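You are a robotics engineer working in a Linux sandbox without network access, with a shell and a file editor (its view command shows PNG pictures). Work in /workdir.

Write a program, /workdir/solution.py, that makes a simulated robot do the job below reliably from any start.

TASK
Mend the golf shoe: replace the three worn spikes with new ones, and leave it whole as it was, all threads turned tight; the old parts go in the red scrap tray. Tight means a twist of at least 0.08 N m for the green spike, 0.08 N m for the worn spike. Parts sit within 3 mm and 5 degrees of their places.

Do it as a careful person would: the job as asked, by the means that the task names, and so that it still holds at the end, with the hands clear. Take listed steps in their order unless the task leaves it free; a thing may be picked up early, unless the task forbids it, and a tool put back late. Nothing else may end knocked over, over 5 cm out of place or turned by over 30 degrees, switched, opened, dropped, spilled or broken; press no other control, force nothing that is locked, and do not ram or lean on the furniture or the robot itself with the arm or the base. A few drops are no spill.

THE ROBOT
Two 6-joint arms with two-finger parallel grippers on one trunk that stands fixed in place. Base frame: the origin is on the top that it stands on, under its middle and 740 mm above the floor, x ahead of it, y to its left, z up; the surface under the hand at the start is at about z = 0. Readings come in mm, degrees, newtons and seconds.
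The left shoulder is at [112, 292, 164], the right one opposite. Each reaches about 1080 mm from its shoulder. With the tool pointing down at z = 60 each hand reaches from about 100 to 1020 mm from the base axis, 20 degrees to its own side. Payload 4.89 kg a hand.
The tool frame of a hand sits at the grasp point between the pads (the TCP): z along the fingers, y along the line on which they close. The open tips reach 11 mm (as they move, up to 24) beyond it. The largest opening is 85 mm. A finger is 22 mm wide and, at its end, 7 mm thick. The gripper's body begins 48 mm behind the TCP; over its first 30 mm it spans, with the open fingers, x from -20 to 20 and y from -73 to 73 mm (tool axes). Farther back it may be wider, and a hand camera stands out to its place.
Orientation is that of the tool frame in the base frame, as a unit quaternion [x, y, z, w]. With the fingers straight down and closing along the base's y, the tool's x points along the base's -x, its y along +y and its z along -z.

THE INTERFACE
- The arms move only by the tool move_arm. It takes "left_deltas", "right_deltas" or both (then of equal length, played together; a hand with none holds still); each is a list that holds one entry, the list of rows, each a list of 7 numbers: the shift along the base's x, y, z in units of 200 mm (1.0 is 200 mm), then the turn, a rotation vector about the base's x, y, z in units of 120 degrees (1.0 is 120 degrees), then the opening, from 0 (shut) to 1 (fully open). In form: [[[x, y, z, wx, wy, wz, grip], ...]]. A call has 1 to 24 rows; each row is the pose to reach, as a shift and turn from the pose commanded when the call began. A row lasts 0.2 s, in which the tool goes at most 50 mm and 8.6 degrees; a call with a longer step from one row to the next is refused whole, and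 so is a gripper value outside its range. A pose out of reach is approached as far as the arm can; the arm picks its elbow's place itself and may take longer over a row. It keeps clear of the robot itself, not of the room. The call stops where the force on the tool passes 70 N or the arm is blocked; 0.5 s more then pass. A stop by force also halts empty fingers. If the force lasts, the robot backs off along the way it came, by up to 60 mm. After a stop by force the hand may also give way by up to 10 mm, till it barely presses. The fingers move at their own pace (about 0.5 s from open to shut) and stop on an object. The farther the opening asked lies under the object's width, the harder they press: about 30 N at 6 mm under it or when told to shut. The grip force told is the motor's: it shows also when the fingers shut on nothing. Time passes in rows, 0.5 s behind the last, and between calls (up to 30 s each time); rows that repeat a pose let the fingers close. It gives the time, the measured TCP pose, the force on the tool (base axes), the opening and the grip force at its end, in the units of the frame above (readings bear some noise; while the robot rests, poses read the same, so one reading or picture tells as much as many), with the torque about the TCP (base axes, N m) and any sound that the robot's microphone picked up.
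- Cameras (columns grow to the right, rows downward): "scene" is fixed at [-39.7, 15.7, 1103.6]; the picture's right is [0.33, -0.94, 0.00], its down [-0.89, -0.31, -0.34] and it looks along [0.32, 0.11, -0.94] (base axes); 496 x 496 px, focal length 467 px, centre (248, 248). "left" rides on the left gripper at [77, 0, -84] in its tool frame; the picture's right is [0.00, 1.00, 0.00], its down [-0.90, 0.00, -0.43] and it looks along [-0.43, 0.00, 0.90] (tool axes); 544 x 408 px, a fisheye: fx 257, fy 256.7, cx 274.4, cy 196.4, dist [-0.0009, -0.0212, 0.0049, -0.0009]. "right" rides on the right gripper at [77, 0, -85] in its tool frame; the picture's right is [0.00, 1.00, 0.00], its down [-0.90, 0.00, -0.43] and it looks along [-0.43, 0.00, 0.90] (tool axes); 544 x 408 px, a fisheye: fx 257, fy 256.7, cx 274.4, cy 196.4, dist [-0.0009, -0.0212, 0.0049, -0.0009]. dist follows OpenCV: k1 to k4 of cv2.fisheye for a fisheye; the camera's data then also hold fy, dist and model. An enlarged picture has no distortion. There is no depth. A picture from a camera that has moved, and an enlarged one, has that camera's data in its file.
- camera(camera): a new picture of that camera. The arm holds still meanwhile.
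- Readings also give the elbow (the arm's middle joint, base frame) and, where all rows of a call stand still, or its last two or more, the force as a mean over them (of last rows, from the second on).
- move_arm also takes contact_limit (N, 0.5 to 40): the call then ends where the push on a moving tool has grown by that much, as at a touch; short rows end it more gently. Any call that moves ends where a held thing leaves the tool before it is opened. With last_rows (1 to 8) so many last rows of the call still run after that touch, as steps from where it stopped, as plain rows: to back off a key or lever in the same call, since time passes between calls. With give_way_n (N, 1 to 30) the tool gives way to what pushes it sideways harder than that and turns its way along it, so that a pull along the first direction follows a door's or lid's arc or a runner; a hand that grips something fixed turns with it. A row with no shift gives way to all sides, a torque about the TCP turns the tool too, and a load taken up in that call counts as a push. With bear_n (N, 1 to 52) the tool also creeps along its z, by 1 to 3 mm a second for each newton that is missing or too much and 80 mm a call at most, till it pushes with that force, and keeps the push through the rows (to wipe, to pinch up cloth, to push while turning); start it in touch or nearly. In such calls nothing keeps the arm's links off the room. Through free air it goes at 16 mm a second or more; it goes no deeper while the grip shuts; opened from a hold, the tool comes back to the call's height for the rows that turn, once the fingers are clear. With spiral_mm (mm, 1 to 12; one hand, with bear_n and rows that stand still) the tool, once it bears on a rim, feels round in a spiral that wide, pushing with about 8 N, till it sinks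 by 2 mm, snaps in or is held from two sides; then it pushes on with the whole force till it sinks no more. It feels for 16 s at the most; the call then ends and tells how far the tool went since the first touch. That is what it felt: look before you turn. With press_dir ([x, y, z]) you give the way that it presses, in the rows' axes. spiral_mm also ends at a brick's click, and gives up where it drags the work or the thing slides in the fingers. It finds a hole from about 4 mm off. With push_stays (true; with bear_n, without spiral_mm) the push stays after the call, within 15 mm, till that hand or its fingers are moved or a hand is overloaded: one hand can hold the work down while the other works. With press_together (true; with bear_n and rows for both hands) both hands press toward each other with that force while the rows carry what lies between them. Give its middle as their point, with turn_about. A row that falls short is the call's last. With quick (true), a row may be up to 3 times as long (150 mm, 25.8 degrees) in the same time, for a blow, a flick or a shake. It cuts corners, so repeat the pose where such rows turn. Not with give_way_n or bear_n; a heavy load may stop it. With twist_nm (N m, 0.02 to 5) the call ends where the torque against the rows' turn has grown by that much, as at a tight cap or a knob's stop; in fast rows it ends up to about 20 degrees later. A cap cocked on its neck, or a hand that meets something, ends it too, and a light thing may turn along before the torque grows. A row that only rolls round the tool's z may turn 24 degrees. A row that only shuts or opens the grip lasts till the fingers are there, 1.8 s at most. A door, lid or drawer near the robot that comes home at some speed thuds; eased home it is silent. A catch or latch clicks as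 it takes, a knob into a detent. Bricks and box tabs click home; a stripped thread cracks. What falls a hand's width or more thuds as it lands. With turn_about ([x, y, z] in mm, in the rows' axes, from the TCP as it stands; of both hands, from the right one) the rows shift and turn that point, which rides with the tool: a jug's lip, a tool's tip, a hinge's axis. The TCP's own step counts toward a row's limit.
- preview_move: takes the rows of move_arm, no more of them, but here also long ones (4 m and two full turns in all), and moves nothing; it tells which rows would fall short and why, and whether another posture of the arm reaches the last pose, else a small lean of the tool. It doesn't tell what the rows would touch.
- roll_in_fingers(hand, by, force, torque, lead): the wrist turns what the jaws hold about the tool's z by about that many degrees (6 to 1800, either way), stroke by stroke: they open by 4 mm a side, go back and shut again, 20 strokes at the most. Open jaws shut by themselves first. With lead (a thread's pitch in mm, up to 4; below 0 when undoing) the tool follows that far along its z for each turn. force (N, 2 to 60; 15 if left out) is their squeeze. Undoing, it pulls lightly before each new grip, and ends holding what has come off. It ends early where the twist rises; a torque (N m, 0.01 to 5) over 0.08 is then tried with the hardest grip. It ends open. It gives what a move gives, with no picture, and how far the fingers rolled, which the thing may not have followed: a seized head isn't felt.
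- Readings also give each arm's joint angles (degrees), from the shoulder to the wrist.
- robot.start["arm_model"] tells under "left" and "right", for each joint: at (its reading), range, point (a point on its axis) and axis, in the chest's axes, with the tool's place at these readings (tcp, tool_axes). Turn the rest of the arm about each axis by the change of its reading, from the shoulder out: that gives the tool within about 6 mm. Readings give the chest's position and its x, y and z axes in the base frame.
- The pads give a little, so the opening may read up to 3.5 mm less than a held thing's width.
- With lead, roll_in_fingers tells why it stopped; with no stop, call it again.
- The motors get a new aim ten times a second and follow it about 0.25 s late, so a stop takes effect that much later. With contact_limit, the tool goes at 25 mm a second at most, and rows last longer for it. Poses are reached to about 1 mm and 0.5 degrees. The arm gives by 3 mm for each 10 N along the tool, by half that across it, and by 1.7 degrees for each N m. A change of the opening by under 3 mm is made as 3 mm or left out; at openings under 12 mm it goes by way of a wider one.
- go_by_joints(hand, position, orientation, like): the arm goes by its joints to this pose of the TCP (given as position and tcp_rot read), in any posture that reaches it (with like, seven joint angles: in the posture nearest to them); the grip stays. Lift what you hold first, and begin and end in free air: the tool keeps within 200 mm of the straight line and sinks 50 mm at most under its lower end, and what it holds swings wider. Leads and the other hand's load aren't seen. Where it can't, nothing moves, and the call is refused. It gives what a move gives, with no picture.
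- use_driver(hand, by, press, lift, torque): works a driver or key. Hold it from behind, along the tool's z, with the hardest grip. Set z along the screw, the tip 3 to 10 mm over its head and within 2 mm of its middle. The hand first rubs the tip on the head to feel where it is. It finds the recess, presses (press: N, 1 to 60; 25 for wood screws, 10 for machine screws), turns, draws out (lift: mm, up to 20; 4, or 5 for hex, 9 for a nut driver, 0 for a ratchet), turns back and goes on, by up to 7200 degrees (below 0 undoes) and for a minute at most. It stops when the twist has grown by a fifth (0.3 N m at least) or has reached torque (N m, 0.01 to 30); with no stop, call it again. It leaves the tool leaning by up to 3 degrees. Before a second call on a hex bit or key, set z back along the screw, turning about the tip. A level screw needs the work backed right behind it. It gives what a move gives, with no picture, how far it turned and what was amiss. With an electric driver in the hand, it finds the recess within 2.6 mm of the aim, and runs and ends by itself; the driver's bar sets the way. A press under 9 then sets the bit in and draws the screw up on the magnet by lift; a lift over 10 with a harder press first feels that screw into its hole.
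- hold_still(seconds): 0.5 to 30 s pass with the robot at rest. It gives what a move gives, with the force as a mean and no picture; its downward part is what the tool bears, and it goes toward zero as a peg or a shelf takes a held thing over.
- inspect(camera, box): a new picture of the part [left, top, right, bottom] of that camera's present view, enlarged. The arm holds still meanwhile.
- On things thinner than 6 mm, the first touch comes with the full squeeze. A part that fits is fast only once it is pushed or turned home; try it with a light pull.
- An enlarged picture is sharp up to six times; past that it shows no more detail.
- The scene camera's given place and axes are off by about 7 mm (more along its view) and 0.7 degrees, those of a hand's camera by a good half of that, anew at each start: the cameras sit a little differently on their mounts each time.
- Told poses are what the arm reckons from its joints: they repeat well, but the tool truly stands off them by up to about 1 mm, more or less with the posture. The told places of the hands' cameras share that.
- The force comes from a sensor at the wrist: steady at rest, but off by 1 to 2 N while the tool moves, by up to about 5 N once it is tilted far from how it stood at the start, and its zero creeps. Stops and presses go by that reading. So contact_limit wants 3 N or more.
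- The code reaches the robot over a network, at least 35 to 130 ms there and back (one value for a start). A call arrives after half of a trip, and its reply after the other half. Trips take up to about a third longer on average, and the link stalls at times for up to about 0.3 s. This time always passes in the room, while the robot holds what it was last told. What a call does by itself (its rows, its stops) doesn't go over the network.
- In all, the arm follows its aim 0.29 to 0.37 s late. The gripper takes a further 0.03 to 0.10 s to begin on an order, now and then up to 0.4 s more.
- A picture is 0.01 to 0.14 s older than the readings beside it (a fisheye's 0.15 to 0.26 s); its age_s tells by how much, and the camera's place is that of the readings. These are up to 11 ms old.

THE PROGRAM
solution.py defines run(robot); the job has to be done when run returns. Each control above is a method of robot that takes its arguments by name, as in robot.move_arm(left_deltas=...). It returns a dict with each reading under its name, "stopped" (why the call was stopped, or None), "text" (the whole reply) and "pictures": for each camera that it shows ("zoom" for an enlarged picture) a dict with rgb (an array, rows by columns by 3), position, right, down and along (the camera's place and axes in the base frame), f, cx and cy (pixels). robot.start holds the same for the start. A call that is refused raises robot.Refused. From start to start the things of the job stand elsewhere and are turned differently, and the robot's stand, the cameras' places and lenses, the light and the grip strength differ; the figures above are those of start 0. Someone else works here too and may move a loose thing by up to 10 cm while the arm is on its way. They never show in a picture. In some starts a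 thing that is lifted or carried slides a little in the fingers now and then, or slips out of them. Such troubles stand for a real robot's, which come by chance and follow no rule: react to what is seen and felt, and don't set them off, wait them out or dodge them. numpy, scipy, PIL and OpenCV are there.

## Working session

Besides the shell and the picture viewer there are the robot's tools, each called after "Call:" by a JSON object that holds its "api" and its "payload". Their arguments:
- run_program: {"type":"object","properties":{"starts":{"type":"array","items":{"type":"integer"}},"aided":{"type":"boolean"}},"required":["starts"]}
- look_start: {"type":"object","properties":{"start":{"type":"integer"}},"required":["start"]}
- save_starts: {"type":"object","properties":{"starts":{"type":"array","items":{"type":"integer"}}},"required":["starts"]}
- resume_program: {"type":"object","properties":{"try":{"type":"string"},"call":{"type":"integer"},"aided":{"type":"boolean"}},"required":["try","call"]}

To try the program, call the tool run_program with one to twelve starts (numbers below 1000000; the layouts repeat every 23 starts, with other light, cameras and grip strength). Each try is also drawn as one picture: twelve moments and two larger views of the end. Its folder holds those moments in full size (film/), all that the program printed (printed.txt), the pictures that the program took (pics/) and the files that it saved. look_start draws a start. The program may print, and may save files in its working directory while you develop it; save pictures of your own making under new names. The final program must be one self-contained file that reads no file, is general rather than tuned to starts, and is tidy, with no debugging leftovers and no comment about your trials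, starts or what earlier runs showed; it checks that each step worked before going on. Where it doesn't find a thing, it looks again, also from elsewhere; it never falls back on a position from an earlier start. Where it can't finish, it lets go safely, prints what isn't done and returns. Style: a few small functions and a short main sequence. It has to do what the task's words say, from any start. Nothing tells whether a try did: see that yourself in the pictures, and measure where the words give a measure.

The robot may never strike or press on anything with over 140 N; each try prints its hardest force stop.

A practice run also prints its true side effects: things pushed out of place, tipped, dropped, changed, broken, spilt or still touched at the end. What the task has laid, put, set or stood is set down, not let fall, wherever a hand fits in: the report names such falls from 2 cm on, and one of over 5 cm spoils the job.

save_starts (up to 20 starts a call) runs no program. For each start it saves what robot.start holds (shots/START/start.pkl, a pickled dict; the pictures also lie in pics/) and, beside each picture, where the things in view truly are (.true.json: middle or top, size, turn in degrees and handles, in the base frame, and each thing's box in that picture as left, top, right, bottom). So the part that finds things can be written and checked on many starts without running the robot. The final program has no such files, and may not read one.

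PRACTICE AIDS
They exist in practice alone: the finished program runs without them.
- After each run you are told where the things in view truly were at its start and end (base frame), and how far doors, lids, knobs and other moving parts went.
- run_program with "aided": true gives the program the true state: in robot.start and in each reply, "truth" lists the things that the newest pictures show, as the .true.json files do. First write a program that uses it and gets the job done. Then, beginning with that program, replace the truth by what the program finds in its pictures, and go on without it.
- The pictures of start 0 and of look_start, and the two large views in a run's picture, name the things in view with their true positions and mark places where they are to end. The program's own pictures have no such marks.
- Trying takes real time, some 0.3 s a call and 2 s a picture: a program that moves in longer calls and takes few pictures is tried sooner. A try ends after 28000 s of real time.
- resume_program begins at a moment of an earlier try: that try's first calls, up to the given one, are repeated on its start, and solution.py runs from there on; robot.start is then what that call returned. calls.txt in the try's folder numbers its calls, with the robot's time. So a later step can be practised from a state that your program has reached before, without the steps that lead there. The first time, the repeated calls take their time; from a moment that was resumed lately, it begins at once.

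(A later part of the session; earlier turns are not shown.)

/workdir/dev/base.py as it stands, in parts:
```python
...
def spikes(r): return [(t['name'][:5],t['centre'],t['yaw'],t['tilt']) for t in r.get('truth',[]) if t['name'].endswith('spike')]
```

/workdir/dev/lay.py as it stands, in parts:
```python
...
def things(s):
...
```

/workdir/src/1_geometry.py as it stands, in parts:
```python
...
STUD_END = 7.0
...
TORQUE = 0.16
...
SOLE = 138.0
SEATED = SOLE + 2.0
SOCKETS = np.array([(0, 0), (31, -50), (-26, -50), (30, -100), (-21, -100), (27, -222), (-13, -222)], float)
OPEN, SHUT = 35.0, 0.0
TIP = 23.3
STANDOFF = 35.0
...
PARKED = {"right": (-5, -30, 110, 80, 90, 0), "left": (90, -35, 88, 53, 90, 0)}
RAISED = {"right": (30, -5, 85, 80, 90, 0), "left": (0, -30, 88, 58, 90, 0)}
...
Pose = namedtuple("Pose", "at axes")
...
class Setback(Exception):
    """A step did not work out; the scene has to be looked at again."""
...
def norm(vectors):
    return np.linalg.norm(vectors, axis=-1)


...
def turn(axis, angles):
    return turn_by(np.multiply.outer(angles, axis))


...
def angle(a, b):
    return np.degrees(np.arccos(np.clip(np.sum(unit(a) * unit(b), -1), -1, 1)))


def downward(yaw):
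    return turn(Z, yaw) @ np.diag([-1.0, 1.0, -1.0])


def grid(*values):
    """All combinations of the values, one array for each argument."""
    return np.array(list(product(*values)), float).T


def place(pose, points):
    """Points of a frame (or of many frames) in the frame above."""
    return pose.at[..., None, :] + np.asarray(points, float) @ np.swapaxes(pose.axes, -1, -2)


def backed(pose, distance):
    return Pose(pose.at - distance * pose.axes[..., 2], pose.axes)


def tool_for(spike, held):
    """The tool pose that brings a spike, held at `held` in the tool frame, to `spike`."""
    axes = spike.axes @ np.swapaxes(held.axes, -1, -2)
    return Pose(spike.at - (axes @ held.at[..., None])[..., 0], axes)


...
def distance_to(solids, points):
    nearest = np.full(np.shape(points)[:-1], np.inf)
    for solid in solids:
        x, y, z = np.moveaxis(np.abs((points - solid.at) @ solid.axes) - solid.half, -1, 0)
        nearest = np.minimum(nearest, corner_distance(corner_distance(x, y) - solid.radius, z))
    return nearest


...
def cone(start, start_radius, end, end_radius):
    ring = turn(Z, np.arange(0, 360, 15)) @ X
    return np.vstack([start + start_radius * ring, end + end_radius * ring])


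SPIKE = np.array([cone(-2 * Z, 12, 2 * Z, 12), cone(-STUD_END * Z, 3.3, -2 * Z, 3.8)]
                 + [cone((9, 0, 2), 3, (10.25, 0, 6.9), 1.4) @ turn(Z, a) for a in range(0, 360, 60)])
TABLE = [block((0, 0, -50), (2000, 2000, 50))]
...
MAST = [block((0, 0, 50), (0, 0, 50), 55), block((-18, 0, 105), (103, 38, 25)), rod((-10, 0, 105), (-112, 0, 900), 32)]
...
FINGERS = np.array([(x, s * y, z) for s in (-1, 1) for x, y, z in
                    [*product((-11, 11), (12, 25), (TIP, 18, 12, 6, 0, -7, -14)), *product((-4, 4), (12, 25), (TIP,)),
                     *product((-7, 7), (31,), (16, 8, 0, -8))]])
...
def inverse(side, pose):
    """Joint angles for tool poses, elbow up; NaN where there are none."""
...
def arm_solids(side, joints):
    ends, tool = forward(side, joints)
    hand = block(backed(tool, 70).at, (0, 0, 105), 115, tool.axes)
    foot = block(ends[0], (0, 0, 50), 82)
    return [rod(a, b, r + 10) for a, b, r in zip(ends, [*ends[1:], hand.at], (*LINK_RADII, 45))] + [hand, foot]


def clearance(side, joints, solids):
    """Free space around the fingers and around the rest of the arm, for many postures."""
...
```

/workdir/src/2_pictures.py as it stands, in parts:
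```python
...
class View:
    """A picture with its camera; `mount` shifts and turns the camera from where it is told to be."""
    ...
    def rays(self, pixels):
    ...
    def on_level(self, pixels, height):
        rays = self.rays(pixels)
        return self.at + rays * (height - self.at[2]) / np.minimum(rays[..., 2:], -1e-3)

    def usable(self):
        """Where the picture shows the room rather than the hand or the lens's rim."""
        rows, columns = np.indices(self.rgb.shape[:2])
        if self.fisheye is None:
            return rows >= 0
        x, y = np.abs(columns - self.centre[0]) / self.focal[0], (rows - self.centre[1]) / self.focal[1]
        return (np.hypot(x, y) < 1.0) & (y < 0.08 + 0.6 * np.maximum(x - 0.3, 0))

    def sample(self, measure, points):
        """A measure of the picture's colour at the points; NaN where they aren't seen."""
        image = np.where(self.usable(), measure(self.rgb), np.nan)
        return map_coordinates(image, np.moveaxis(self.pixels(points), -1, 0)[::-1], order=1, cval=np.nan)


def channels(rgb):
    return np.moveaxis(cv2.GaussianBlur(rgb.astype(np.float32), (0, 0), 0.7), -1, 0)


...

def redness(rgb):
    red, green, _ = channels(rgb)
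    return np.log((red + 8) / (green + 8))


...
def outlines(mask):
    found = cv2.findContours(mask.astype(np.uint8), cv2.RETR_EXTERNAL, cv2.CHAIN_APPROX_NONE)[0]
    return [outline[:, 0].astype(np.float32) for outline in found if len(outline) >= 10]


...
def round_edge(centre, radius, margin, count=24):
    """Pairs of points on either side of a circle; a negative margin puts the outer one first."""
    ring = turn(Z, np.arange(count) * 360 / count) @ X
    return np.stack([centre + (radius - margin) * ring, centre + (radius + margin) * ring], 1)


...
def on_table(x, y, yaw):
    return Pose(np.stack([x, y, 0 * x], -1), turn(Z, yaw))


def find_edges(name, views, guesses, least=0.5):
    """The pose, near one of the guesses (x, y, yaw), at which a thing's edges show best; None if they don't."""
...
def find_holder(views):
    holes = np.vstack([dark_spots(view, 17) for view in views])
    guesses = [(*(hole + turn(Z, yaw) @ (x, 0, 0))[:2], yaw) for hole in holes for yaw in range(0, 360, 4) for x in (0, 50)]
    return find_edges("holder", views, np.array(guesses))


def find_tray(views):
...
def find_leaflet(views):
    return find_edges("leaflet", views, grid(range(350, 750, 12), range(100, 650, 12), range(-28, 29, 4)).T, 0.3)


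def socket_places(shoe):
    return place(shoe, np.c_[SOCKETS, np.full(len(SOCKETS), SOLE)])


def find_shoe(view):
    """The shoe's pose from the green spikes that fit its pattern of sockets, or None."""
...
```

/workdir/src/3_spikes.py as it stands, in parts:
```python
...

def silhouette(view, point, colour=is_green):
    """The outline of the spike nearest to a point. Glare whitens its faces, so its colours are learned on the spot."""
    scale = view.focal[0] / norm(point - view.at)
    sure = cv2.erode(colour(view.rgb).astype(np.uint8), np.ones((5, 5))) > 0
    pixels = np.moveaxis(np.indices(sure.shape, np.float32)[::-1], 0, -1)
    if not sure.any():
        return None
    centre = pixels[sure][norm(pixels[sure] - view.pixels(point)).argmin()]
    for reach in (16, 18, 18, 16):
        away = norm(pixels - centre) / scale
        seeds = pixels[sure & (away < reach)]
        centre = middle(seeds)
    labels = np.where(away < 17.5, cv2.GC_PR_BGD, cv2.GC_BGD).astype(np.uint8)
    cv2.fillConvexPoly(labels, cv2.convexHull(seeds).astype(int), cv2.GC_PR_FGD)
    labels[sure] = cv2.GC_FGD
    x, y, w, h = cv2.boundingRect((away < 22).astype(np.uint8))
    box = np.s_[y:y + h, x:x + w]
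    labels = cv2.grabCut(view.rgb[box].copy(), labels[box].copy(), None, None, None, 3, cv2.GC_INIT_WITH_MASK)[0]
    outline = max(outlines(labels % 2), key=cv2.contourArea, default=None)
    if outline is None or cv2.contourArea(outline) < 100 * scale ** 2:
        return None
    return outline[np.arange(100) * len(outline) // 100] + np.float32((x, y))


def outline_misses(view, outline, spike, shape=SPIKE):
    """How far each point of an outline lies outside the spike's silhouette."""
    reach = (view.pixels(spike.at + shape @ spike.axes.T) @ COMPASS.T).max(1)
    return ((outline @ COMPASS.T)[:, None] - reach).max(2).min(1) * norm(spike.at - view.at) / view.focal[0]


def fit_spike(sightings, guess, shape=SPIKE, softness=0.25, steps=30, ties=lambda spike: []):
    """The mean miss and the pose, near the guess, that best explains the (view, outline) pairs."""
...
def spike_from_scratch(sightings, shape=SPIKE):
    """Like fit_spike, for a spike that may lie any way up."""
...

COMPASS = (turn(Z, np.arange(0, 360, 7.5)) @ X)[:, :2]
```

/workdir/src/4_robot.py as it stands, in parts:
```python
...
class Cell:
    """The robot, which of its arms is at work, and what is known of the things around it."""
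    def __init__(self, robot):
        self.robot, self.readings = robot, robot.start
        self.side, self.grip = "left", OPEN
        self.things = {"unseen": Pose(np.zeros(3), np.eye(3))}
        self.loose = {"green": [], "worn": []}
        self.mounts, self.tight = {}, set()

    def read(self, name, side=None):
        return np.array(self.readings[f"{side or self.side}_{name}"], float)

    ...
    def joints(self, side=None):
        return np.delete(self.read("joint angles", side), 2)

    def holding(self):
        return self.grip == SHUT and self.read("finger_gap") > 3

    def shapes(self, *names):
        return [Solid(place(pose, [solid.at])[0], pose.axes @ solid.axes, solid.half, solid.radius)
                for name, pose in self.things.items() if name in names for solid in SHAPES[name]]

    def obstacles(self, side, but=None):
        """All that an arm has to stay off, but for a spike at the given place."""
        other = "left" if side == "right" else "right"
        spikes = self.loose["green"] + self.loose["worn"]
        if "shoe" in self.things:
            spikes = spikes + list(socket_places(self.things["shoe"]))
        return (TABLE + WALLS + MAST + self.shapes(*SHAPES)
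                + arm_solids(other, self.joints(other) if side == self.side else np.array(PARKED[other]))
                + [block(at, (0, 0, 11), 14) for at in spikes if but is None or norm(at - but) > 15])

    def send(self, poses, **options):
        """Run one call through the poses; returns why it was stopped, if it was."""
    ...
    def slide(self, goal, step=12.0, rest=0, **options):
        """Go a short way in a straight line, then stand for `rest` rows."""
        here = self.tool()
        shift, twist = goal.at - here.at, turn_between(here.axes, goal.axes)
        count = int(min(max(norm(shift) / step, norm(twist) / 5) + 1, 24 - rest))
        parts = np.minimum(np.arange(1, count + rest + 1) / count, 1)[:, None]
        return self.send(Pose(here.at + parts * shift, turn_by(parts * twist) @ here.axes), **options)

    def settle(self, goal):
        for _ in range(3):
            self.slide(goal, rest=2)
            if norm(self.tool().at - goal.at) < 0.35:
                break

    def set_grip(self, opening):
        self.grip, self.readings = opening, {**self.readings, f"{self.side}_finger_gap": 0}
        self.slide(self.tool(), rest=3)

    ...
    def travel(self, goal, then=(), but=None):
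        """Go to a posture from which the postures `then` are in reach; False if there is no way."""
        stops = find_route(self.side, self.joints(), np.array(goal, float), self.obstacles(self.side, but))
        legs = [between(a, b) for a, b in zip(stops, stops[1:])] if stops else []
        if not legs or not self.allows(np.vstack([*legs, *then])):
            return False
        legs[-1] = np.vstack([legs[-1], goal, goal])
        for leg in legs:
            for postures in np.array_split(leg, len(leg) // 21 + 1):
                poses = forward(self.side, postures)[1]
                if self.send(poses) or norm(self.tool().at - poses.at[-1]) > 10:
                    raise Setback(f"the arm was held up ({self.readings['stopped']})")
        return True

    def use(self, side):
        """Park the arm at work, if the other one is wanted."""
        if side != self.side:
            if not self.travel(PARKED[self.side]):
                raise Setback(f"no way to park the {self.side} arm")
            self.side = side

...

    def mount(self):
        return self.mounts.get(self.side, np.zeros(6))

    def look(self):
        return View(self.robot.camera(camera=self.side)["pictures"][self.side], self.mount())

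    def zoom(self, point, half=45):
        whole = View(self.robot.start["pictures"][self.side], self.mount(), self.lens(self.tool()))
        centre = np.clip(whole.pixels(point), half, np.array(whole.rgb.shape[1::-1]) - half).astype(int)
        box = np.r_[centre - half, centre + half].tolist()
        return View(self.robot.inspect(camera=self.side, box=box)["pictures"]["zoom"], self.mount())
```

View /workdir/dev/a.png

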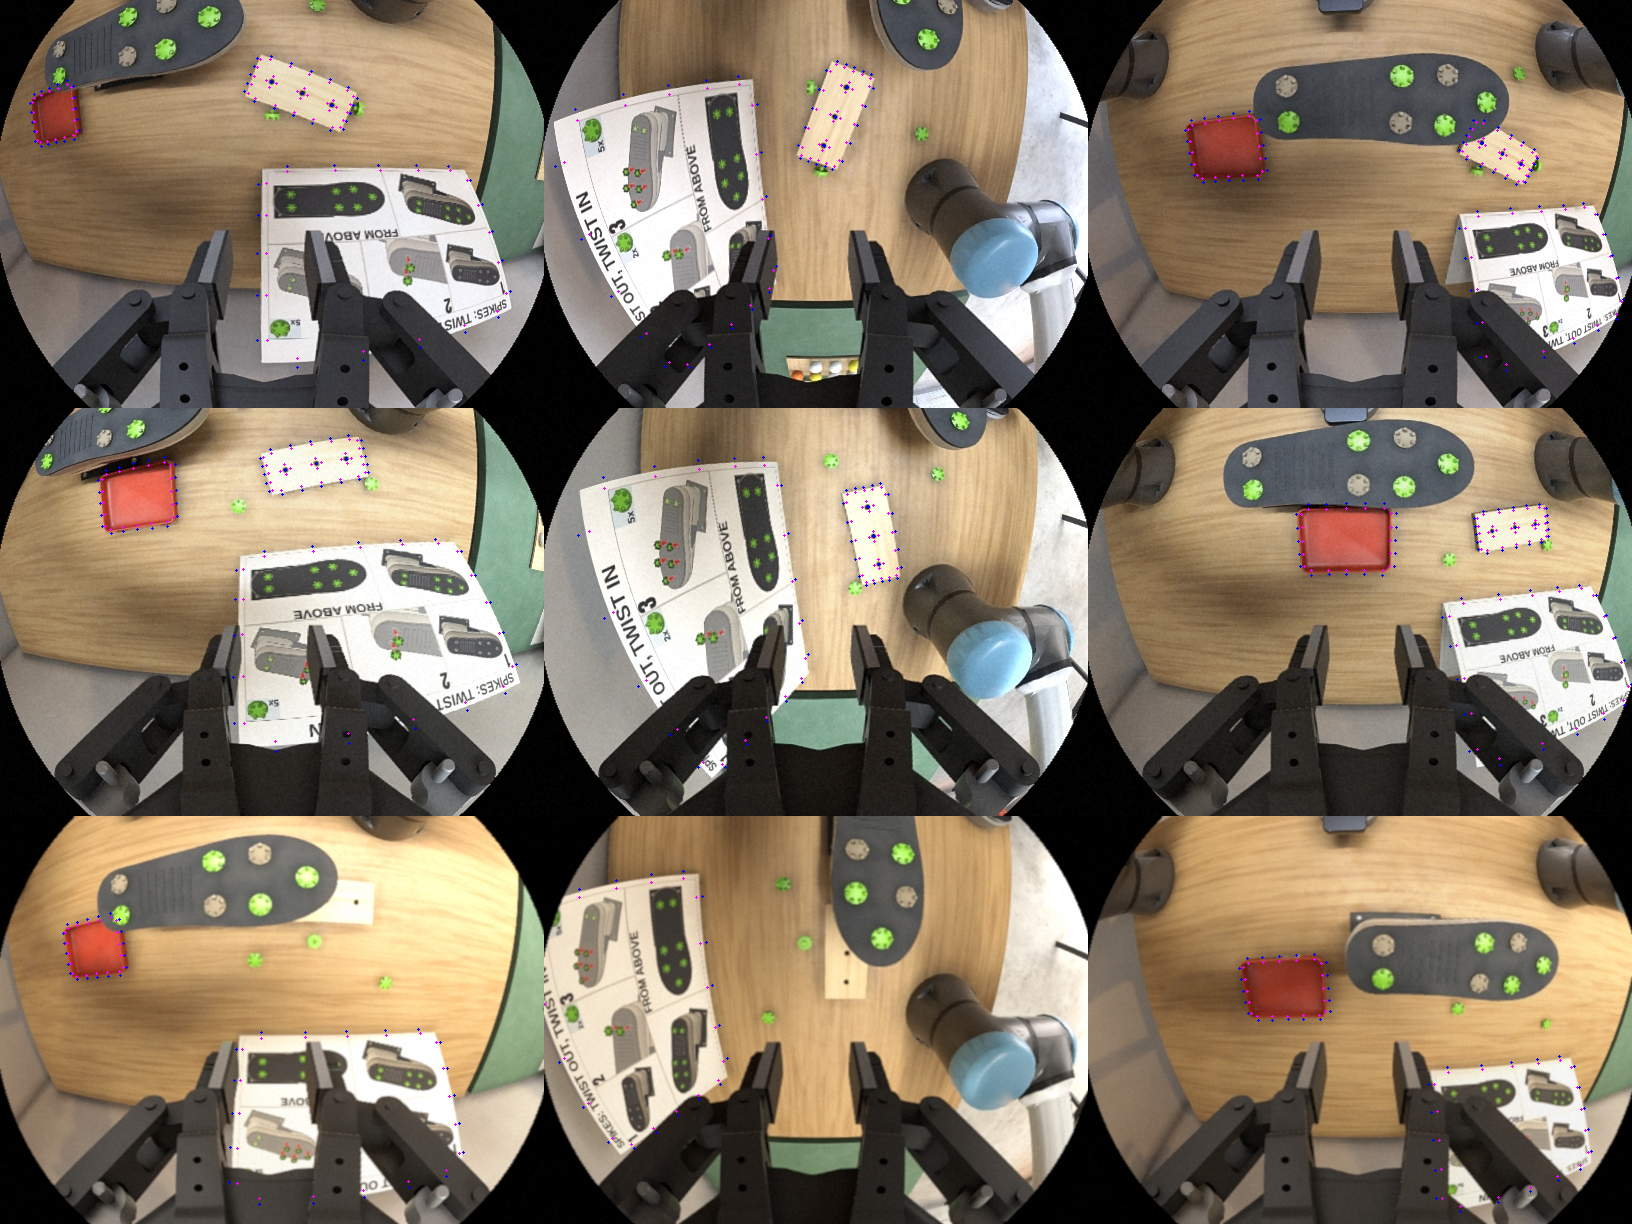

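```bash
cd /workdir && python3 - <<'E'
s=open('src/2_pictures.py').read()
s=s.replace('return find_edges("holder", views, np.array(guesses))','return find_edges("holder", views, np.array(guesses), 0.25)')
s=s.replace('''def redness(rgb):''','''def is_worn(rgb):
    """Grey against the wood or the red that fills most of the neighbourhood."""
    small = cv2.resize(rgb, None, fx=0.25, fy=0.25, interpolation=cv2.INTER_AREA)
    ground = cv2.resize(cv2.medianBlur(small, 135 if rgb.shape[0] == rgb.shape[1] else 15), rgb.shape[1::-1])
    red, _, blue = np.log((channels(rgb) + 8) / (channels(ground) + 8))
    return (blue - red > 0.17) & (red > -0.7)


def redness(rgb):''')
s+='''def socket_state(views, socket):
    """Whether a socket holds a green spike or a worn one, or is empty."""
    head = np.vstack([*round_edge(socket + 4 * Z, 6, 4, 12)])
    sole = np.vstack([*round_edge(socket, 17, 1, 12)])
    if np.nanmean([view.sample(is_green, head) for view in views]) > 0.2:
        return "green"
    contrast = [view.sample(brightness, head) - view.sample(brightness, sole) for view in views]
    return "worn" if np.nanmedian(contrast) > 0.25 else "empty"


'''
open('src/2_pictures.py','w').write(s)

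s=open('src/3_spikes.py').read()
s=s.replace("\n\nCOMPASS = (turn(Z, np.arange(0, 360, 7.5)) @ X)[:, :2]\n","\n\n")
s=s.replace("def silhouette(view, point, colour=is_green):","COLOURS = {\"green\": is_green, \"worn\": is_worn}\nCOMPASS = (turn(Z, np.arange(0, 360, 7.5)) @ X)[:, :2]\n\n\ndef silhouette(view, point, kind=\"green\"):").replace("colour(view.rgb)","COLOURS[kind](view.rgb)")
s=s.replace("shape=SPIKE",'kind="green"').replace("spike.at + shape @","spike.at + SPIKES[kind] @").replace(", shape",", kind")
open('src/3_spikes.py','w').write(s)

s=open('src/1_geometry.py').read()
a=s.index("SPIKE = np.array"); b=s.index("TABLE =")
s=s[:a]+'''SPIKES = {kind: np.array([cone(-2 * Z, 12, 2 * Z, 12), cone(-STUD_END * Z, 3.3, -2 * Z, 3.8)]
                         + [cone((9, 0, 2), 3, *tip) @ turn(Z, a) for a in range(0, 360, 60)])
          for kind, tip in (("green", ((10.25, 0, 6.9), 1.4)), ("worn", ((9.4, 0, 3.8), 2.3)))}
'''+s[b:]
open('src/1_geometry.py','w').write(s)

s=open('src/4_robot.py').read()
s=s.replace('''        self.mounts, self.tight = {}, set()
''','''        self.sockets, self.tight = [], set()
        self.mount = np.zeros(6)
        self.dice = np.random.default_rng(0)
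''')
s=s.replace('''    def mount(self):
        return self.mounts.get(self.side, np.zeros(6))

''','').replace("self.mount()","self.mount")
s=s.replace("def obstacles(self, side, but=None)","def obstacles(self, but=None)").replace('if side == "right" else','if self.side == "right" else').replace("self.joints(other) if side == self.side else np.array(PARKED[other])","self.joints(other)").replace("self.obstacles(self.side, but)","self.obstacles(but)")
s=s.replace('''    def use(self, side):''','''    def rank(self, poses, costs, standoff, room, but):
        """The tool poses that are free and in reach, best first: (index, posture before, posture there)."""
        before, there = inverse(self.side, backed(poses, standoff)), inverse(self.side, poses)
        kept = np.flatnonzero(np.isfinite(costs) & (np.abs(there - before).max(1) < 30))
        kept = kept[np.argsort(costs[kept])[:2500]]
        fingers, body = np.min([clearance(self.side, postures[kept], self.obstacles(but))
                                for postures in ((before, there) if standoff else (there,))], 0)
        free = (fingers > room) & (body > room + 3)
        costs = (costs[kept] + 30 * room / np.maximum(fingers, room) + 150 / np.maximum(body, room)
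                 + norm(before[kept] - self.joints()) / 30 + self.dice.uniform(0, 4, len(kept)))
        return [(index, before[index], there[index]) for index in kept[free][np.argsort(costs[free])]]

    def approach(self, poses, costs, standoff=STANDOFF, room=1.0, but=None):
        """Go to just before the best of many tool poses, and return its index."""
        refused = []
        for index, before, there in self.rank(poses, costs, standoff, room, but):
            if len(refused) < 12 and all(norm(before - posture) > 20 for posture in refused):
                if self.travel(before, [there], but):
                    return index
                refused.append(before)
        raise Setback("there is no free way to the place")

    def use(self, side):''')
open('src/4_robot.py','w').write(s)
E
cat > src/5_looking.py <<'E'
# ---------------------------------------------------------------- looking

LOOKOUTS = np.array([(240, 20, 340, 0), (330, 230, 340, 0), (300, 300, 340, 90), (350, -200, 300, 0),
                     (230, 230, 330, 10), (480, 0, 340, 0), (260, -140, 340, 30), (370, 330, 340, 150)], float)


def look_from(cell, lookout):
    """A picture from near a lookout, from a slightly different place each time (as a list, empty if out of reach)."""
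    *at, yaw = lookout + cell.dice.uniform(-1, 1, 4) * (15, 25, 5, 8)
    posture = inverse(cell.side, Pose(np.array(at), downward(yaw)))
    return [cell.look()] if np.isfinite(posture).all() and cell.travel(posture) else []


def find_shoe_and_calibrate(cell):
    """Find the shoe, then learn how the camera sits on the hand from six looks at one of its spikes."""
    views = (view for lookout in LOOKOUTS for view in look_from(cell, lookout))
    overview = next((view for view in views if find_shoe(view)), None)
    if overview is None:
        raise Setback("the shoe was not found")
    cell.things["shoe"] = find_shoe(overview)
    marks = [socket for socket in socket_places(cell.things["shoe"]) if socket_state([overview], socket) == "green"]
    mark = max(marks, key=lambda socket: socket[0] + cell.dice.uniform(0, 5)) + (SEATED - SOLE) * Z
    sightings = []
    for *offset, yaw in ((0, 0, 60, -30), (0, 0, 60, 90), (0, 0, 60, 180), (40, 85, 75, 90), (40, -85, 75, 90), (0, 0, 200, 90)):
        posture = inverse(cell.side, Pose(mark - downward(yaw) @ offset, downward(yaw)))
        if np.isfinite(posture).all() and cell.travel(posture):
            sightings += sighting(cell, mark, "green")

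    def misses(values):
        spike = on_table(*(np.r_[mark[:2], 0] + values[6:]))
        spike = Pose(spike.at + SEATED * Z, spike.axes)
        return np.concatenate([outline_misses(View(view.picture, values[:6]), outline, spike) for view, outline in sightings]
                              + [values[:3] / 50, values[3:6] / 5])

    fits = [least_squares(misses, np.r_[np.zeros(8), yaw], loss="soft_l1", f_scale=0.15) for yaw in (0, 20, 40)]
    fit = min(fits, key=lambda fit: fit.cost)
    log("calibration", len(sightings), fit.x, np.abs(fit.fun).mean())
    if len(sightings) < 5 or np.abs(fit.fun).mean() > 0.4:
        raise Setback("the camera could not be calibrated")
    cell.mount = fit.x[:6]
    cell.things["shoe"] = find_shoe(View(overview.picture, cell.mount)) or cell.things["shoe"]


def sighting(cell, point, kind):
    """An enlarged picture with the outline of the spike at a point (as a list, empty if there is none)."""
    view = cell.zoom(point)
    outline = silhouette(view, point, kind)
    return [] if outline is None else [(view, outline)]


def loose_spikes(cell, views, kind):
    """Where things of a spike's colour and size lie, other than in the shoe's sockets."""
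    found = []
    for view in views:
        mask = cv2.morphologyEx(COLOURS[kind](view.rgb).astype(np.uint8), cv2.MORPH_CLOSE, np.ones((5, 5)))
        for outline in outlines(mask & view.usable()):
            centre, radius = cv2.minEnclosingCircle(outline)
            spread = np.radians(angle(view.rays(outline), view.rays(np.array(centre))).max())
            high, low = (view.on_level(np.array(centre), height) for height in (SOLE + 6, STUD_END + 1))
            if distance_to(cell.shapes("shoe"), high - 12 * Z) < -3 and spread * norm(high - view.at) > 9.5:
                at, hidden = high, norm(socket_places(cell.things["shoe"]) - high).min() < 14
            else:
                screens = cell.shapes("shoe", "leaflet") + MAST + arm_solids("left", cell.joints("left"))
                at, hidden = low, distance_to(screens, np.linspace(view.at, low, 200)).min() < -7.5
            size, fullness = spread * norm(at - view.at), cv2.contourArea(outline) / (np.pi * radius ** 2)
            if not hidden and 6 < size < 19 and fullness > 0.25 and norm(at - view.at) < 700:
                found.append((fullness * radius, at))
    places = []
    for _, at in sorted(found, key=lambda pair: -pair[0]):
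        if all(norm(at - other) > 22 for other in places):
            places.append(at)
    return places


def in_tray(cell, at):
    tray = cell.things.get("tray")
    return tray is not None and np.all(np.abs((at - tray.at) @ tray.axes) < (68, 48, 25))


def survey(cell):
    """Look around until all things and all spikes are accounted for, or the lookouts are used up."""
    views = []
    for number, lookout in enumerate(LOOKOUTS):
        views += look_from(cell, lookout)
        if number < 3 or not views:
            continue
        seen = {"tray": find_tray(views), "holder": find_holder(views), "leaflet": find_leaflet(views)}
        cell.things.update({name: pose for name, pose in seen.items() if pose})
        if seen["leaflet"]:
            cell.things.pop("unseen", None)
        cell.sockets = [socket_state(views, socket) for socket in socket_places(cell.things["shoe"])]
        cell.loose = {kind: loose_spikes(cell, views, kind) for kind in COLOURS}
        if (all(seen.values()) and cell.sockets.count("green") + len(cell.loose["green"]) >= len(SOCKETS)
                and cell.sockets.count("worn") + sum(in_tray(cell, at) for at in cell.loose["worn"]) >= WORN_COUNT):
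            break
    log("survey", len(views), "".join(state[0] for state in cell.sockets), [k for k, v in seen.items() if not v], "G", *cell.loose["green"], "W", *cell.loose["worn"])


def view_spike(cell, point, earlier):
    """Go where the camera has a clear view of a point, from another side than the earlier views."""
    tilt, heading, distance = grid((12, 25, 38, 52), range(0, 360, 20), (200, 280, 380))
    outward = turn(Z, heading) @ turn(Y, tilt) @ Z
    steps = np.geomspace(20, 200, 16)
    room = distance_to(cell.obstacles(point)[len(TABLE):], point + steps[:, None] * outward[:, None]).min(1)
    costs = distance / 10 + np.abs(tilt - 25) / 3 + 8 * np.maximum(14 - room, 0) + np.where(room > 0, 0, np.inf)
    for view in earlier:
        costs += 2 * np.maximum(45 - angle(outward, view.at - point), 0)
    lens = cell.lens(Pose(np.zeros(3), np.eye(3)))
    which, roll, aside = grid(range(len(costs)), range(0, 360, 45), (-30, 0, 30))
    which = which.astype(int)
    axes = (turn(Z, heading[which]) @ turn(Y, 180 + tilt[which]) @ turn(Z, roll) @ turn(X, -12) @ turn(Y, aside)
            @ lens.axes.T)
    poses = Pose(point + (distance[:, None] * outward)[which] - axes @ lens.at, axes)
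    cell.approach(poses, costs[which] + angle(axes[..., 2], -Z) / 4 + np.abs(aside) / 10, 0, 12)


def measure_spike(cell, point, kind):
    """The pose of a loose spike, from enlarged pictures taken from two or three sides."""
    sightings = []
    for _ in range(3):
        view_spike(cell, point, [view for view, _ in sightings])
        seen = sighting(cell, point, kind)
        if not seen:
            break
        sightings += seen
        if len(sightings) > 1:
            miss, spike = spike_from_scratch(sightings, kind)
            log("measured", spike.at, "tilt", angle(spike.axes[:, 2], Z), "miss", miss)
            if miss < 0.36 and norm(spike.at - point) < 35:
                return spike
    raise Setback(f"the {kind} spike is not where it was seen")


def measure_held(cell, held, kind):
    """The pose of the spike between the pads, in the tool frame."""
    tool = cell.tool()
    guess = Pose(place(tool, [held.at])[0], tool.axes @ held.axes)
    seen = sighting(cell, guess.at, kind)

    def ties(spike):
        _, y, z = (spike.at - guess.at) @ tool.axes
        return np.repeat([y / 10, z / 30, 5 * spike.axes[:, 2] @ tool.axes[:, 1]], 20)

    guesses = [Pose(guess.at, turn(tool.axes[:, 1], pitch) @ guess.axes @ turn(Z, roll))
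               for pitch, roll in product((0, -25, 25), (0, 30))] if seen else []
    rough = [fit_spike(seen, start, kind, 1.5, 10, ties)[1] for start in guesses]
    miss, spike = min((fit_spike(seen, start, kind, ties=ties) for start in rough), key=lambda fit: fit[0], default=(1, None))
    if miss > 0.35:
        raise Setback("the spike in the fingers could not be made out")
    held = Pose((spike.at - tool.at) @ tool.axes, tool.axes.T @ spike.axes)
    log("held", held.at, held.axes[:, 2] * 57, "miss", miss)
    return held


def measure_circle(cell, name, socket):
    """The middle of an empty socket or of a spike's head in it, at the level of the sole."""
    guesses = np.r_[socket[:2], 0] + grid(np.arange(-5, 5.1, 0.5), np.arange(-5, 5.1, 0.5), [0]).T
    found = find_edges(name, [cell.zoom(socket)], guesses, 0.4)
    log("circle", name, LAST, found and (found.at - socket)[:2])
    if found is None:
        raise Setback(f"no {name} shows where one should be")
    return found.at + SOLE * Z


E
cat > src/6_work.py <<'E'
# ---------------------------------------------------------------- handling spikes

def pick_up(cell, point, kind):
    """Take a loose spike by its rim, squarely if there is room; returns its pose in the tool frame."""
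    spike = measure_spike(cell, point, kind)
    pitch, roll, offset = grid(range(-130, 131, 10), range(0, 360, 10), (-7, -4, 0, 4, 7))
    depth = np.where(pitch == 0, 1.5, np.minimum(2 + np.abs(pitch) / 20, 4))
    grips = Pose(np.c_[offset, 0 * offset, TIP - depth], turn(Y, 180 + pitch) @ turn(Z, roll))
    poses = tool_for(spike, grips)
    tilt = angle(poses.axes[..., 2], -Z)
    costs = 25 * (pitch != 0) + np.abs(pitch) / 3 + offset ** 2 / 6 + np.where(tilt < 62, tilt / 8, np.inf)
    index = cell.approach(poses, costs, but=point)
    grasp = Pose(poses.at[index], poses.axes[index])
    log("grasp pitch", pitch[index], "offset", offset[index], "tilt", tilt[index])
    misses = [np.median(np.abs(outline_misses(*seen, spike, kind))) for seen in sighting(cell, spike.at, kind)]
    log("recheck", *misses)
    if min(misses, default=np.inf) > 1.5:
        raise Setback(f"the {kind} spike has moved")
    if cell.slide(grasp, 5, contact_limit=5) and norm(cell.tool().at - grasp.at) > 2:
        raise Setback("the fingers met something on the way to the spike")
    cell.settle(grasp)
    cell.set_grip(SHUT)
    log("gap", cell.read("finger_gap"), cell.read("force"))
    if not 20 < cell.read("finger_gap") < 27:
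        cell.set_grip(OPEN)
        raise Setback("the fingers missed the spike's rim")
    cell.slide(Pose(grasp.at + 4 * Z, grasp.axes), 4)
    cell.slide(backed(cell.tool(), STANDOFF), rest=2)
    return Pose(grips.at[index], grips.axes[index])


def put_down(cell, held, spots):
    """Set the held spike down on one of the spots, as nearly upright as the hand can."""
    which, yaw, lean = grid(range(len(spots)), range(0, 360, 30), range(-60, 61, 5))
    axes = downward(yaw) @ turn(Y, lean)
    spike_low, fingers_low = ((axes[:, 2] @ (points - held.at).T).min(1)
                              for points in (place(held, np.vstack(SPIKES["green"])), FINGERS))
    drop = np.maximum(spike_low - fingers_low + 1.5, 0)
    poses = Pose(spots[which.astype(int)] + np.outer(drop - spike_low, Z) - axes @ held.at, axes)
    tilt = angle(axes @ held.axes[:, 2], Z)
    index = cell.approach(poses, 2 * tilt + 5 * drop + np.abs(lean) / 4)
    log("put down", spots[int(which[index])], "lean", lean[index], "tilt", tilt[index], "drop", drop[index])
    return Pose(poses.at[index], axes[index])


def release_at(cell, goal):
    """Lower the spike until it touches, and let go."""
    if not cell.slide(Pose(goal.at + 4 * Z, goal.axes), 5, contact_limit=4):
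        cell.slide(Pose(goal.at - 6 * Z, goal.axes), 1, contact_limit=3)
    log("touch", cell.tool().at - goal.at, cell.read("force"))
    if norm(cell.tool().at - goal.at) > 7.5:
        raise Setback("something is in the way of setting the spike down")
    cell.slide(Pose(cell.tool().at + 0.5 * Z, goal.axes))
    cell.set_grip(OPEN)
    cell.slide(backed(cell.tool(), STANDOFF))


def put_aside(cell, held):
    """Stand the held spike on a clear part of the table, where it can be taken squarely."""
    spots = grid(range(280, 481, 40), range(-120, 241, 40), [0]).T
    room = distance_to(cell.obstacles()[len(TABLE):], spots)
    release_at(cell, put_down(cell, held, spots[np.argsort(-room)[:4]]))


def put_in_tray(cell, held):
    """Set the held spike down in the tray, after a last look whether the tray is still there."""
    for _ in range(4):
        tray = cell.things["tray"]
        spots = place(tray, grid(range(-38, 39, 19), (-14, 0, 14), [TRAY_FLOOR]).T)
        taken = [at for at in cell.loose["worn"] if in_tray(cell, at)]
        room = [min([norm(spot - at) for at in taken] + [38]) - norm(spot - tray.at) / 20 for spot in spots]
        goal = put_down(cell, held, spots[np.argsort(room)[-2:]])
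        views = [cell.look()]
        seen = find_tray(views)
        log("tray", seen and seen.at - tray.at)
        if seen and norm(seen.at - tray.at) < 8:
            return release_at(cell, goal)
        survey(cell)
    raise Setback("the tray is not where it was seen")


def grip_head(cell, socket):
    """Bring the open fingers around the spike in a socket, their tips just clear of the sole."""
    heading = inverse(cell.side, Pose(socket + TIP * Z, downward(45)))[0]
    poses = Pose(np.array([socket + (TIP + 2) * Z] * 3), downward(heading + np.array([0, -35, 35])))
    axes = poses.axes[cell.approach(poses, np.array([0, 10, 10]), room=0.2, but=socket)]
    head = measure_circle(cell, "head", socket)
    cell.settle(Pose(head + (TIP + 15) * Z, axes))
    cell.slide(Pose(head + (TIP - 5) * Z, axes), 1, contact_limit=3)
    touch = cell.tool().at[2]
    log("sole touch", touch - SOLE - TIP, cell.read("force"))
    if abs(touch - SOLE - TIP + 1) > 3:
        raise Setback("the fingers did not come down on the sole")
    cell.settle(Pose(np.r_[head[:2], touch + 2.3], axes))


def unscrew(cell, socket):
    """Turn the spike out of a socket and lift it; returns its pose in the tool frame."""
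    grip_head(cell, socket)
    cell.readings = cell.robot.roll_in_fingers(hand=cell.side, by=-720, force=25, torque=0.4, lead=-2)
    log("unscrew", cell.readings["stopped"], cell.readings["fingers rolled"], cell.read("finger_gap"), cell.tool().at - socket)
    if "come off" not in (cell.readings["stopped"] or ""):
        raise Setback("the worn spike did not come out")
    cell.grip = SHUT
    if cell.slide(backed(cell.tool(), 10), 2, contact_limit=8):
        raise Setback("the worn spike still hangs in its thread")
    cell.slide(backed(cell.tool(), STANDOFF))
    return SQUARELY


def start_thread(cell, socket, held):
    """Set the held spike into a socket and turn it until its thread holds against a light pull."""
    heading = inverse(cell.side, Pose(socket + TIP * Z, downward(45)))[0]
    axes = downward(heading + np.array([85, 50, 120]))
    poses = Pose(socket + STUD_END * Z - axes @ held.at, axes)
    cell.approach(poses, np.array([0, 10, 10]), but=socket)
    hole = measure_circle(cell, "socket", socket)
    start = cell.tool().axes

    def upright(at, twist=0.0):
        axes = turn(Z, twist) @ Rotation.align_vectors(Z, start @ held.axes[:, 2])[0].as_matrix() @ start
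        return Pose(at + STUD_END * Z - axes @ held.at, axes)

    for shift in ((0, 0, 0), (1.2, 0, 0), (-1.2, 0, 0), (0, 1.2, 0), (0, -1.2, 0)):
        aim = hole + start @ shift
        cell.slide(upright(aim + 8 * Z), rest=2)
        held = measure_held(cell, held, "green")
        if not is_square(held):
            break
        cell.settle(upright(aim + 4 * Z))
        cell.slide(upright(aim - 5 * Z), 0.7, contact_limit=3)
        level = cell.tool().at[2] - upright(aim).at[2]
        cell.send(upright(aim + level * Z, -np.linspace(0, FIRST_TURN, 22)), bear_n=4)
        sunk = cell.tool().at[2] - upright(aim).at[2]
        log("insert", level, sunk, cell.readings["stopped"], cell.read("force"))
        cell.settle(cell.tool())
        before = cell.tool().at[2]
        holds = cell.slide(Pose(cell.tool().at + 6 * Z, cell.tool().axes), 0.7, contact_limit=4)
        log("pull", holds, cell.tool().at[2] - before, cell.read("force"))
        if holds and cell.tool().at[2] - before < 3:
            cell.set_grip(OPEN)
            cell.slide(backed(cell.tool(), STANDOFF))
            return
        cell.send(upright(aim + 8 * Z, -np.linspace(FIRST_TURN, 0, 22)))
    raise Setback("the new spike's thread did not take")


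def tighten(cell, index):
    """Turn a spike until the twist reaches TORQUE and it goes no farther, and see that it sits flat."""
    socket = socket_places(cell.things["shoe"])[index]
    grip_head(cell, socket)
    for _ in range(4):
        cell.readings = cell.robot.roll_in_fingers(hand=cell.side, by=360, force=25, torque=TORQUE, lead=0.5)
        log("tighten", cell.readings["stopped"], cell.readings["fingers rolled"], cell.tool().at - socket)
        if "torque asked" in (cell.readings["stopped"] or "") and abs(cell.readings["fingers rolled"]) < 15:
            break
    else:
        raise Setback("the new spike did not come tight")
    cell.slide(backed(cell.tool(), STANDOFF), rest=2)
    measure_circle(cell, "head", socket)
    cell.tight.add(index)


def is_square(held):
    return angle(held.axes[:, 2], -Z) < 12 and abs(held.at[0]) < 9 and held.at[2] > TIP - 3.5


def back_off(cell):
    """After a setback: draw the hand back, and set down whatever it holds."""
    if cell.holding() and cell.slide(backed(cell.tool(), 10), 2, contact_limit=12):
        cell.set_grip(OPEN)
    if not cell.holding():
        cell.set_grip(OPEN)
    if cell.tool().at[2] < SOLE + TIP + STANDOFF:
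        cell.slide(backed(cell.tool(), 25), 5, contact_limit=15)
    if cell.holding():
        put_aside(cell, SQUARELY)


SQUARELY = Pose((TIP - 1.5) * Z, turn(Y, 180))
TRAY_FLOOR, WORN_COUNT, FIRST_TURN = 4.0, 3, 165


# ---------------------------------------------------------------- the job

def still_to_do(cell):
    """What the last look showed to be missing."""
    counts = {"worn spikes are in the shoe": cell.sockets.count("worn"),
              "worn spikes are not in the tray": WORN_COUNT - sum(in_tray(cell, at) for at in cell.loose["worn"]),
              "sockets lack a tight new spike": len(SOCKETS) - len(cell.tight)}
    return [f"{count} {what}" for what, count in counts.items() if count > 0]


def next_step(cell):
    places = socket_places(cell.things["shoe"])
    slack = [i for i, state in enumerate(cell.sockets) if state == "green" and i not in cell.tight]
    strays = [at for at in cell.loose["worn"] if not in_tray(cell, at)]
    if slack:
        tighten(cell, slack[0])
    elif "worn" in cell.sockets and "tray" in cell.things:
        put_in_tray(cell, unscrew(cell, places[cell.sockets.index("worn")]))
    elif "empty" in cell.sockets and cell.loose["green"]:
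        index = cell.sockets.index("empty")
        held = measure_held(cell, pick_up(cell, cell.dice.choice(cell.loose["green"]), "green"), "green")
        if is_square(held):
            start_thread(cell, places[index], held)
            tighten(cell, index)
        else:
            put_aside(cell, held)
    elif strays:
        put_in_tray(cell, pick_up(cell, cell.dice.choice(strays), "worn"))
    else:
        raise Setback("a spike is missing")


def run(robot):
    cell = Cell(robot)
    for _ in range(16):
        try:
            if not cell.sockets:
                cell.use("right")
                find_shoe_and_calibrate(cell)
                survey(cell)
                cell.tight = {i for i, state in enumerate(cell.sockets) if state == "green"}
            else:
                survey(cell)
            if not still_to_do(cell):
                break
            next_step(cell)
        except (Setback, robot.Refused) as trouble:
            print("Setback:", trouble)
            try:
                back_off(cell)
            except (Setback, robot.Refused) as trouble:
                print("Setback:", trouble)
    cell.travel(RAISED[cell.side])
    print("Not done: " + "; ".join(still_to_do(cell)) if still_to_do(cell) else "The shoe is mended.")
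E
cat > dev/dbg.py <<'E'

import sys as _sys, time as _time
np.set_printoptions(precision=1,suppress=True,linewidth=200)
_LOG=[]; _N=[0]
def log(*a):
    _LOG.append(f'[{_N[0]}] '+' '.join(f'{float(x):.2f}' if isinstance(x,(float,np.floating)) or (isinstance(x,np.ndarray) and x.ndim==0) else str(x) for x in a))
_print=print
def print(*a): log('##',*a); _print(f'[{_N[0]}]',*a)
class _R:
    def __init__(s,r): s._r=r; s.start=r.start; s.Refused=r.Refused
    def __getattr__(s,k):
        f=getattr(s._r,k)
        def g(**kw):
            _N[0]+=1; r=f(**kw)
            if r.get('stopped') and k=='move_arm' and 'contact_limit' not in kw: log('STOP',r['stopped'])
            for l in r['text'].split('\n'):
                if 'sound' in l.lower() or 'microphone' in l.lower(): log('SOUND',l[:150])
            return r
        return g
_run=run
def run(robot):
    t=_time.process_time()
    try: _run(_R(robot))
    finally:
        log('cpu',_time.process_time()-t); open('log.txt','w').write('\n'.join(_LOG)+'\n')
E
cat > dev/mk.sh <<'E'
cd /workdir; cat src/*.py dev/dbg.py "$@" > solution.py; python3 -m pyflakes solution.py 2>/dev/null; python3 -c "import solution"
E
sh dev/mk.sh; grep -rn "fingers rolled" runs/00[678]*/printed.txt | head -3 | cut -c1-400
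```

```text
runs/006_start21/printed.txt:27:head pan, tilt: [14.9, 64.4] | fingers rolled: 91.0 | strokes: 3 | stopped: the twist at the wrist rose to the torque asked for
runs/006_start21/printed.txt:30:head pan, tilt: [14.9, 64.4] | fingers rolled: 1.0 | strokes: 2 | stopped: the twist at the wrist rose to the torque asked for
runs/006_start21/printed.txt:34:head pan, tilt: [14.9, 64.4] | fingers rolled: 0.0 | strokes: 2 | stopped: the twist at the wrist rose to the torque asked for
```

Call:
{"api": "run_program", "payload": {"starts": [21]}}

```text
start 21: the program ran to its end; ended at 725 s after 378 calls; force stops 0; side effects: none; picture: runs/012_start21/film.png
truly, at the start (base frame, mm): green spike middle [255.0, -6.0, 141.0], turned -90.0 degrees; green spike middle [371.0, 309.0, 8.0], turned 11.0 degrees; green spike middle [290.0, 511.0, 8.0], turned -34.0 degrees; green spike middle [207.0, 116.0, 141.0], turned -90.0 degrees; green spike middle [259.0, 166.0, 141.0], turned -90.0 degrees; green spike middle [328.0, 241.0, 8.0], turned -167.0 degrees; green spike middle [228.0, 216.0, 141.0], turned -90.0 degrees; worn spike middle [215.0, -6.0, 141.0], turned -90.0 degrees; worn spike middle [258.0, 116.0, 141.0], turned -90.0 degrees; worn spike middle [202.0, 166.0, 141.0], turned -90.0 degrees; red scrap tray top [310.0, -170.0, 4.0], turned -90.0 degrees; leaflet middle [567.0, 398.0, 133.0], turned -101.0 degrees; red scrap tray middle [310.0, -170.0, 13.0], turned -90.0 degrees
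truly, at the end (base frame, mm): green spike middle [255.0, -6.0, 141.0], turned -90.0 degrees; green spike middle [371.0, 309.0, 8.0], turned 11.0 degrees; green spike middle [290.0, 511.0, 8.0], turned -34.0 degrees; green spike middle [207.0, 116.0, 141.0], turned -90.0 degrees; green spike middle [259.0, 166.0, 141.0], turned -90.0 degrees; green spike middle [328.0, 241.0, 8.0], turned -167.0 degrees; green spike middle [228.0, 216.0, 141.0], turned -90.0 degrees; worn spike middle [215.0, -6.0, 141.0], turned -90.0 degrees; worn spike middle [296.0, -151.0, 12.0], turned -175.0 degrees; worn spike middle [324.0, -170.0, 12.0], turned 176.0 degrees; red scrap tray top [310.0, -170.0, 4.0], turned -90.0 degrees; red scrap tray middle [310.0, -170.0, 13.0], turned -90.0 degrees
[126] Setback: there is no free way to the place
[144] Setback: there is no free way to the place
[162] Setback: there is no free way to the place
[179] Setback: there is no free way to the place
[198] Setback: there is no free way to the place
[215] Setback: there is no free way to the place
[251] Setback: there is no free way to the place
[269] Setback: there is no free way to the place
[286] Setback: there is no free way to the place
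[303] Setback: there is no free way to the place
[321] Setback: there is no free way to the place
[338] Setback: there is no free way to the place
[356] Setback: there is no free way to the place
[373] Setback: there is no free way to the place
[378] Not done: 1 worn spikes are in the shoe; 1 worn spikes are not in the tray; 3 sockets lack a tight new spike
```

```bash
cd /workdir && head -24 runs/012_start21/log.txt | cut -c1-330; ls runs/012_start21/pics/*.png | sed -n '10,36p' | xargs -n1 basename | tr '\n' ' '; head -3 runs/012_start21/calls.txt | cut -c1-200
```

```text
[31] calibration 6 [-1.7 -0.7 -1.7  0.3 -0.3 -0.  -3.1 -2.1  0. ] 0.14
[45] survey 4 ggwwggw [] G [328.2 239.8   8. ] [370.8 307.6   8. ] [290.5 508.    8. ] W [ 116.7 -390.1    8. ] [733.6  92.2   8. ] [  10.  -425.6    8. ]
[50] circle head 0.75 [0.2 0.7]
[54] sole touch -0.90 [-0.1 -0.2  0.8]
[58] unscrew it has come off its thread and is still held -330.00 24.00 [-0.2  0.8 32.4]
[64] put down [ 322.8 -170.4    4. ] lean 0.00 tilt 0.00 drop 0.00
[65] tray [ 3.  -0.1  0. ]
[67] touch [0.1 0.3 0.6] [-0.5  0.   0.4]
[86] survey 4 ggewggw [] G [370.6 306.3   8. ] [328.2 240.    8. ] [290.2 508.5   8. ] [499.4 363.3   8. ] W [ 325.8 -172.1    8. ] [194.8 -36.4   8. ] [ 116.6 -388.9    8. ]
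[92] circle head 0.73 [-0.2  0.6]
[95] sole touch -1.00 [0.2 0.  1. ]
[99] unscrew it has come off its thread and is still held -330.00 24.00 [-0.3  0.6 33.6]
[105] put down [ 294.6 -152.     4. ] lean 0.00 tilt 0.00 drop 0.00
[106] tray [0.6 0.  0. ]
[108] touch [0.6 0.3 1.4] [ 0.6 -0.4  0.3]
[126] survey 4 ggeeggw [] G [327.7 240.1   8. ] [371.  306.8   8. ] [288.2 507.5   8. ] W [ 296.5 -152.3    8. ] [ 322.5 -171.3    8. ] [194.3 -35.6   8. ] [ -78.2 -249.9    8. ] [   5.8 -430.4    8. ]
[126] ## Setback: there is no free way to the place
[144] survey 4 ggeeggw [] G [371.2 306.6   8. ] [328.6 238.5   8. ] [289.9 508.1   8. ] W [ 322.6 -171.2    8. ] [ 295.7 -152.1    8. ] [191.5 -34.    8. ] [ 108.  -378.4    8. ] [734.7 114.1   8. ]
[144] ## Setback: there is no free way to the place
[162] survey 4 ggeeggw [] G [328.  240.3   8. ] [370.8 308.1   8. ] [289.8 508.5   8. ] [500.2 361.1   8. ] W [ 324.5 -171.1    8. ] [ 295.8 -153.1    8. ] [196.5 -35.9   8. ] [ 100.6 -381.9    8. ]
[162] ## Setback: there is no free way to the place
[179] survey 4 ggeeggw [] G [371.  307.8   8. ] [328.5 238.8   8. ] [290.1 508.1   8. ] W [ 324.3 -170.3    8. ] [ 296.1 -152.7    8. ] [193.2 -34.4   8. ] [ 122.2 -395.4    8. ]
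[179] ## Setback: there is no free way to the place
[198] survey 4 ggeeggw [] G [328.5 238.5   8. ] [371.2 306.5   8. ] [290.3 508.3   8. ] W [ 323.1 -169.9    8. ] [ 296.3 -152.     8. ] [196.4 -35.7   8. ] [ 111.8 -378.9    8. ] [737.2  90.6   8. ]
037_zoom.png 041_right.png 044_right.png 048_right.png 054_right.png 061_zoom.png 079_right.png 090_right.png 094_right.png 097_right.png 104_right.png 112_zoom.png 129_right.png 139_right.png 142_right.png 145_right.png 151_right.png 158_right.png 161_right.png 165_right.png 171_right.png 179_right.png 183_right.png 186_right.png 191_right.png 198_right.png 201_right.png 1 0.1 s preview_move
2 4.9 s move_arm
3 9.6 s move_arm
```

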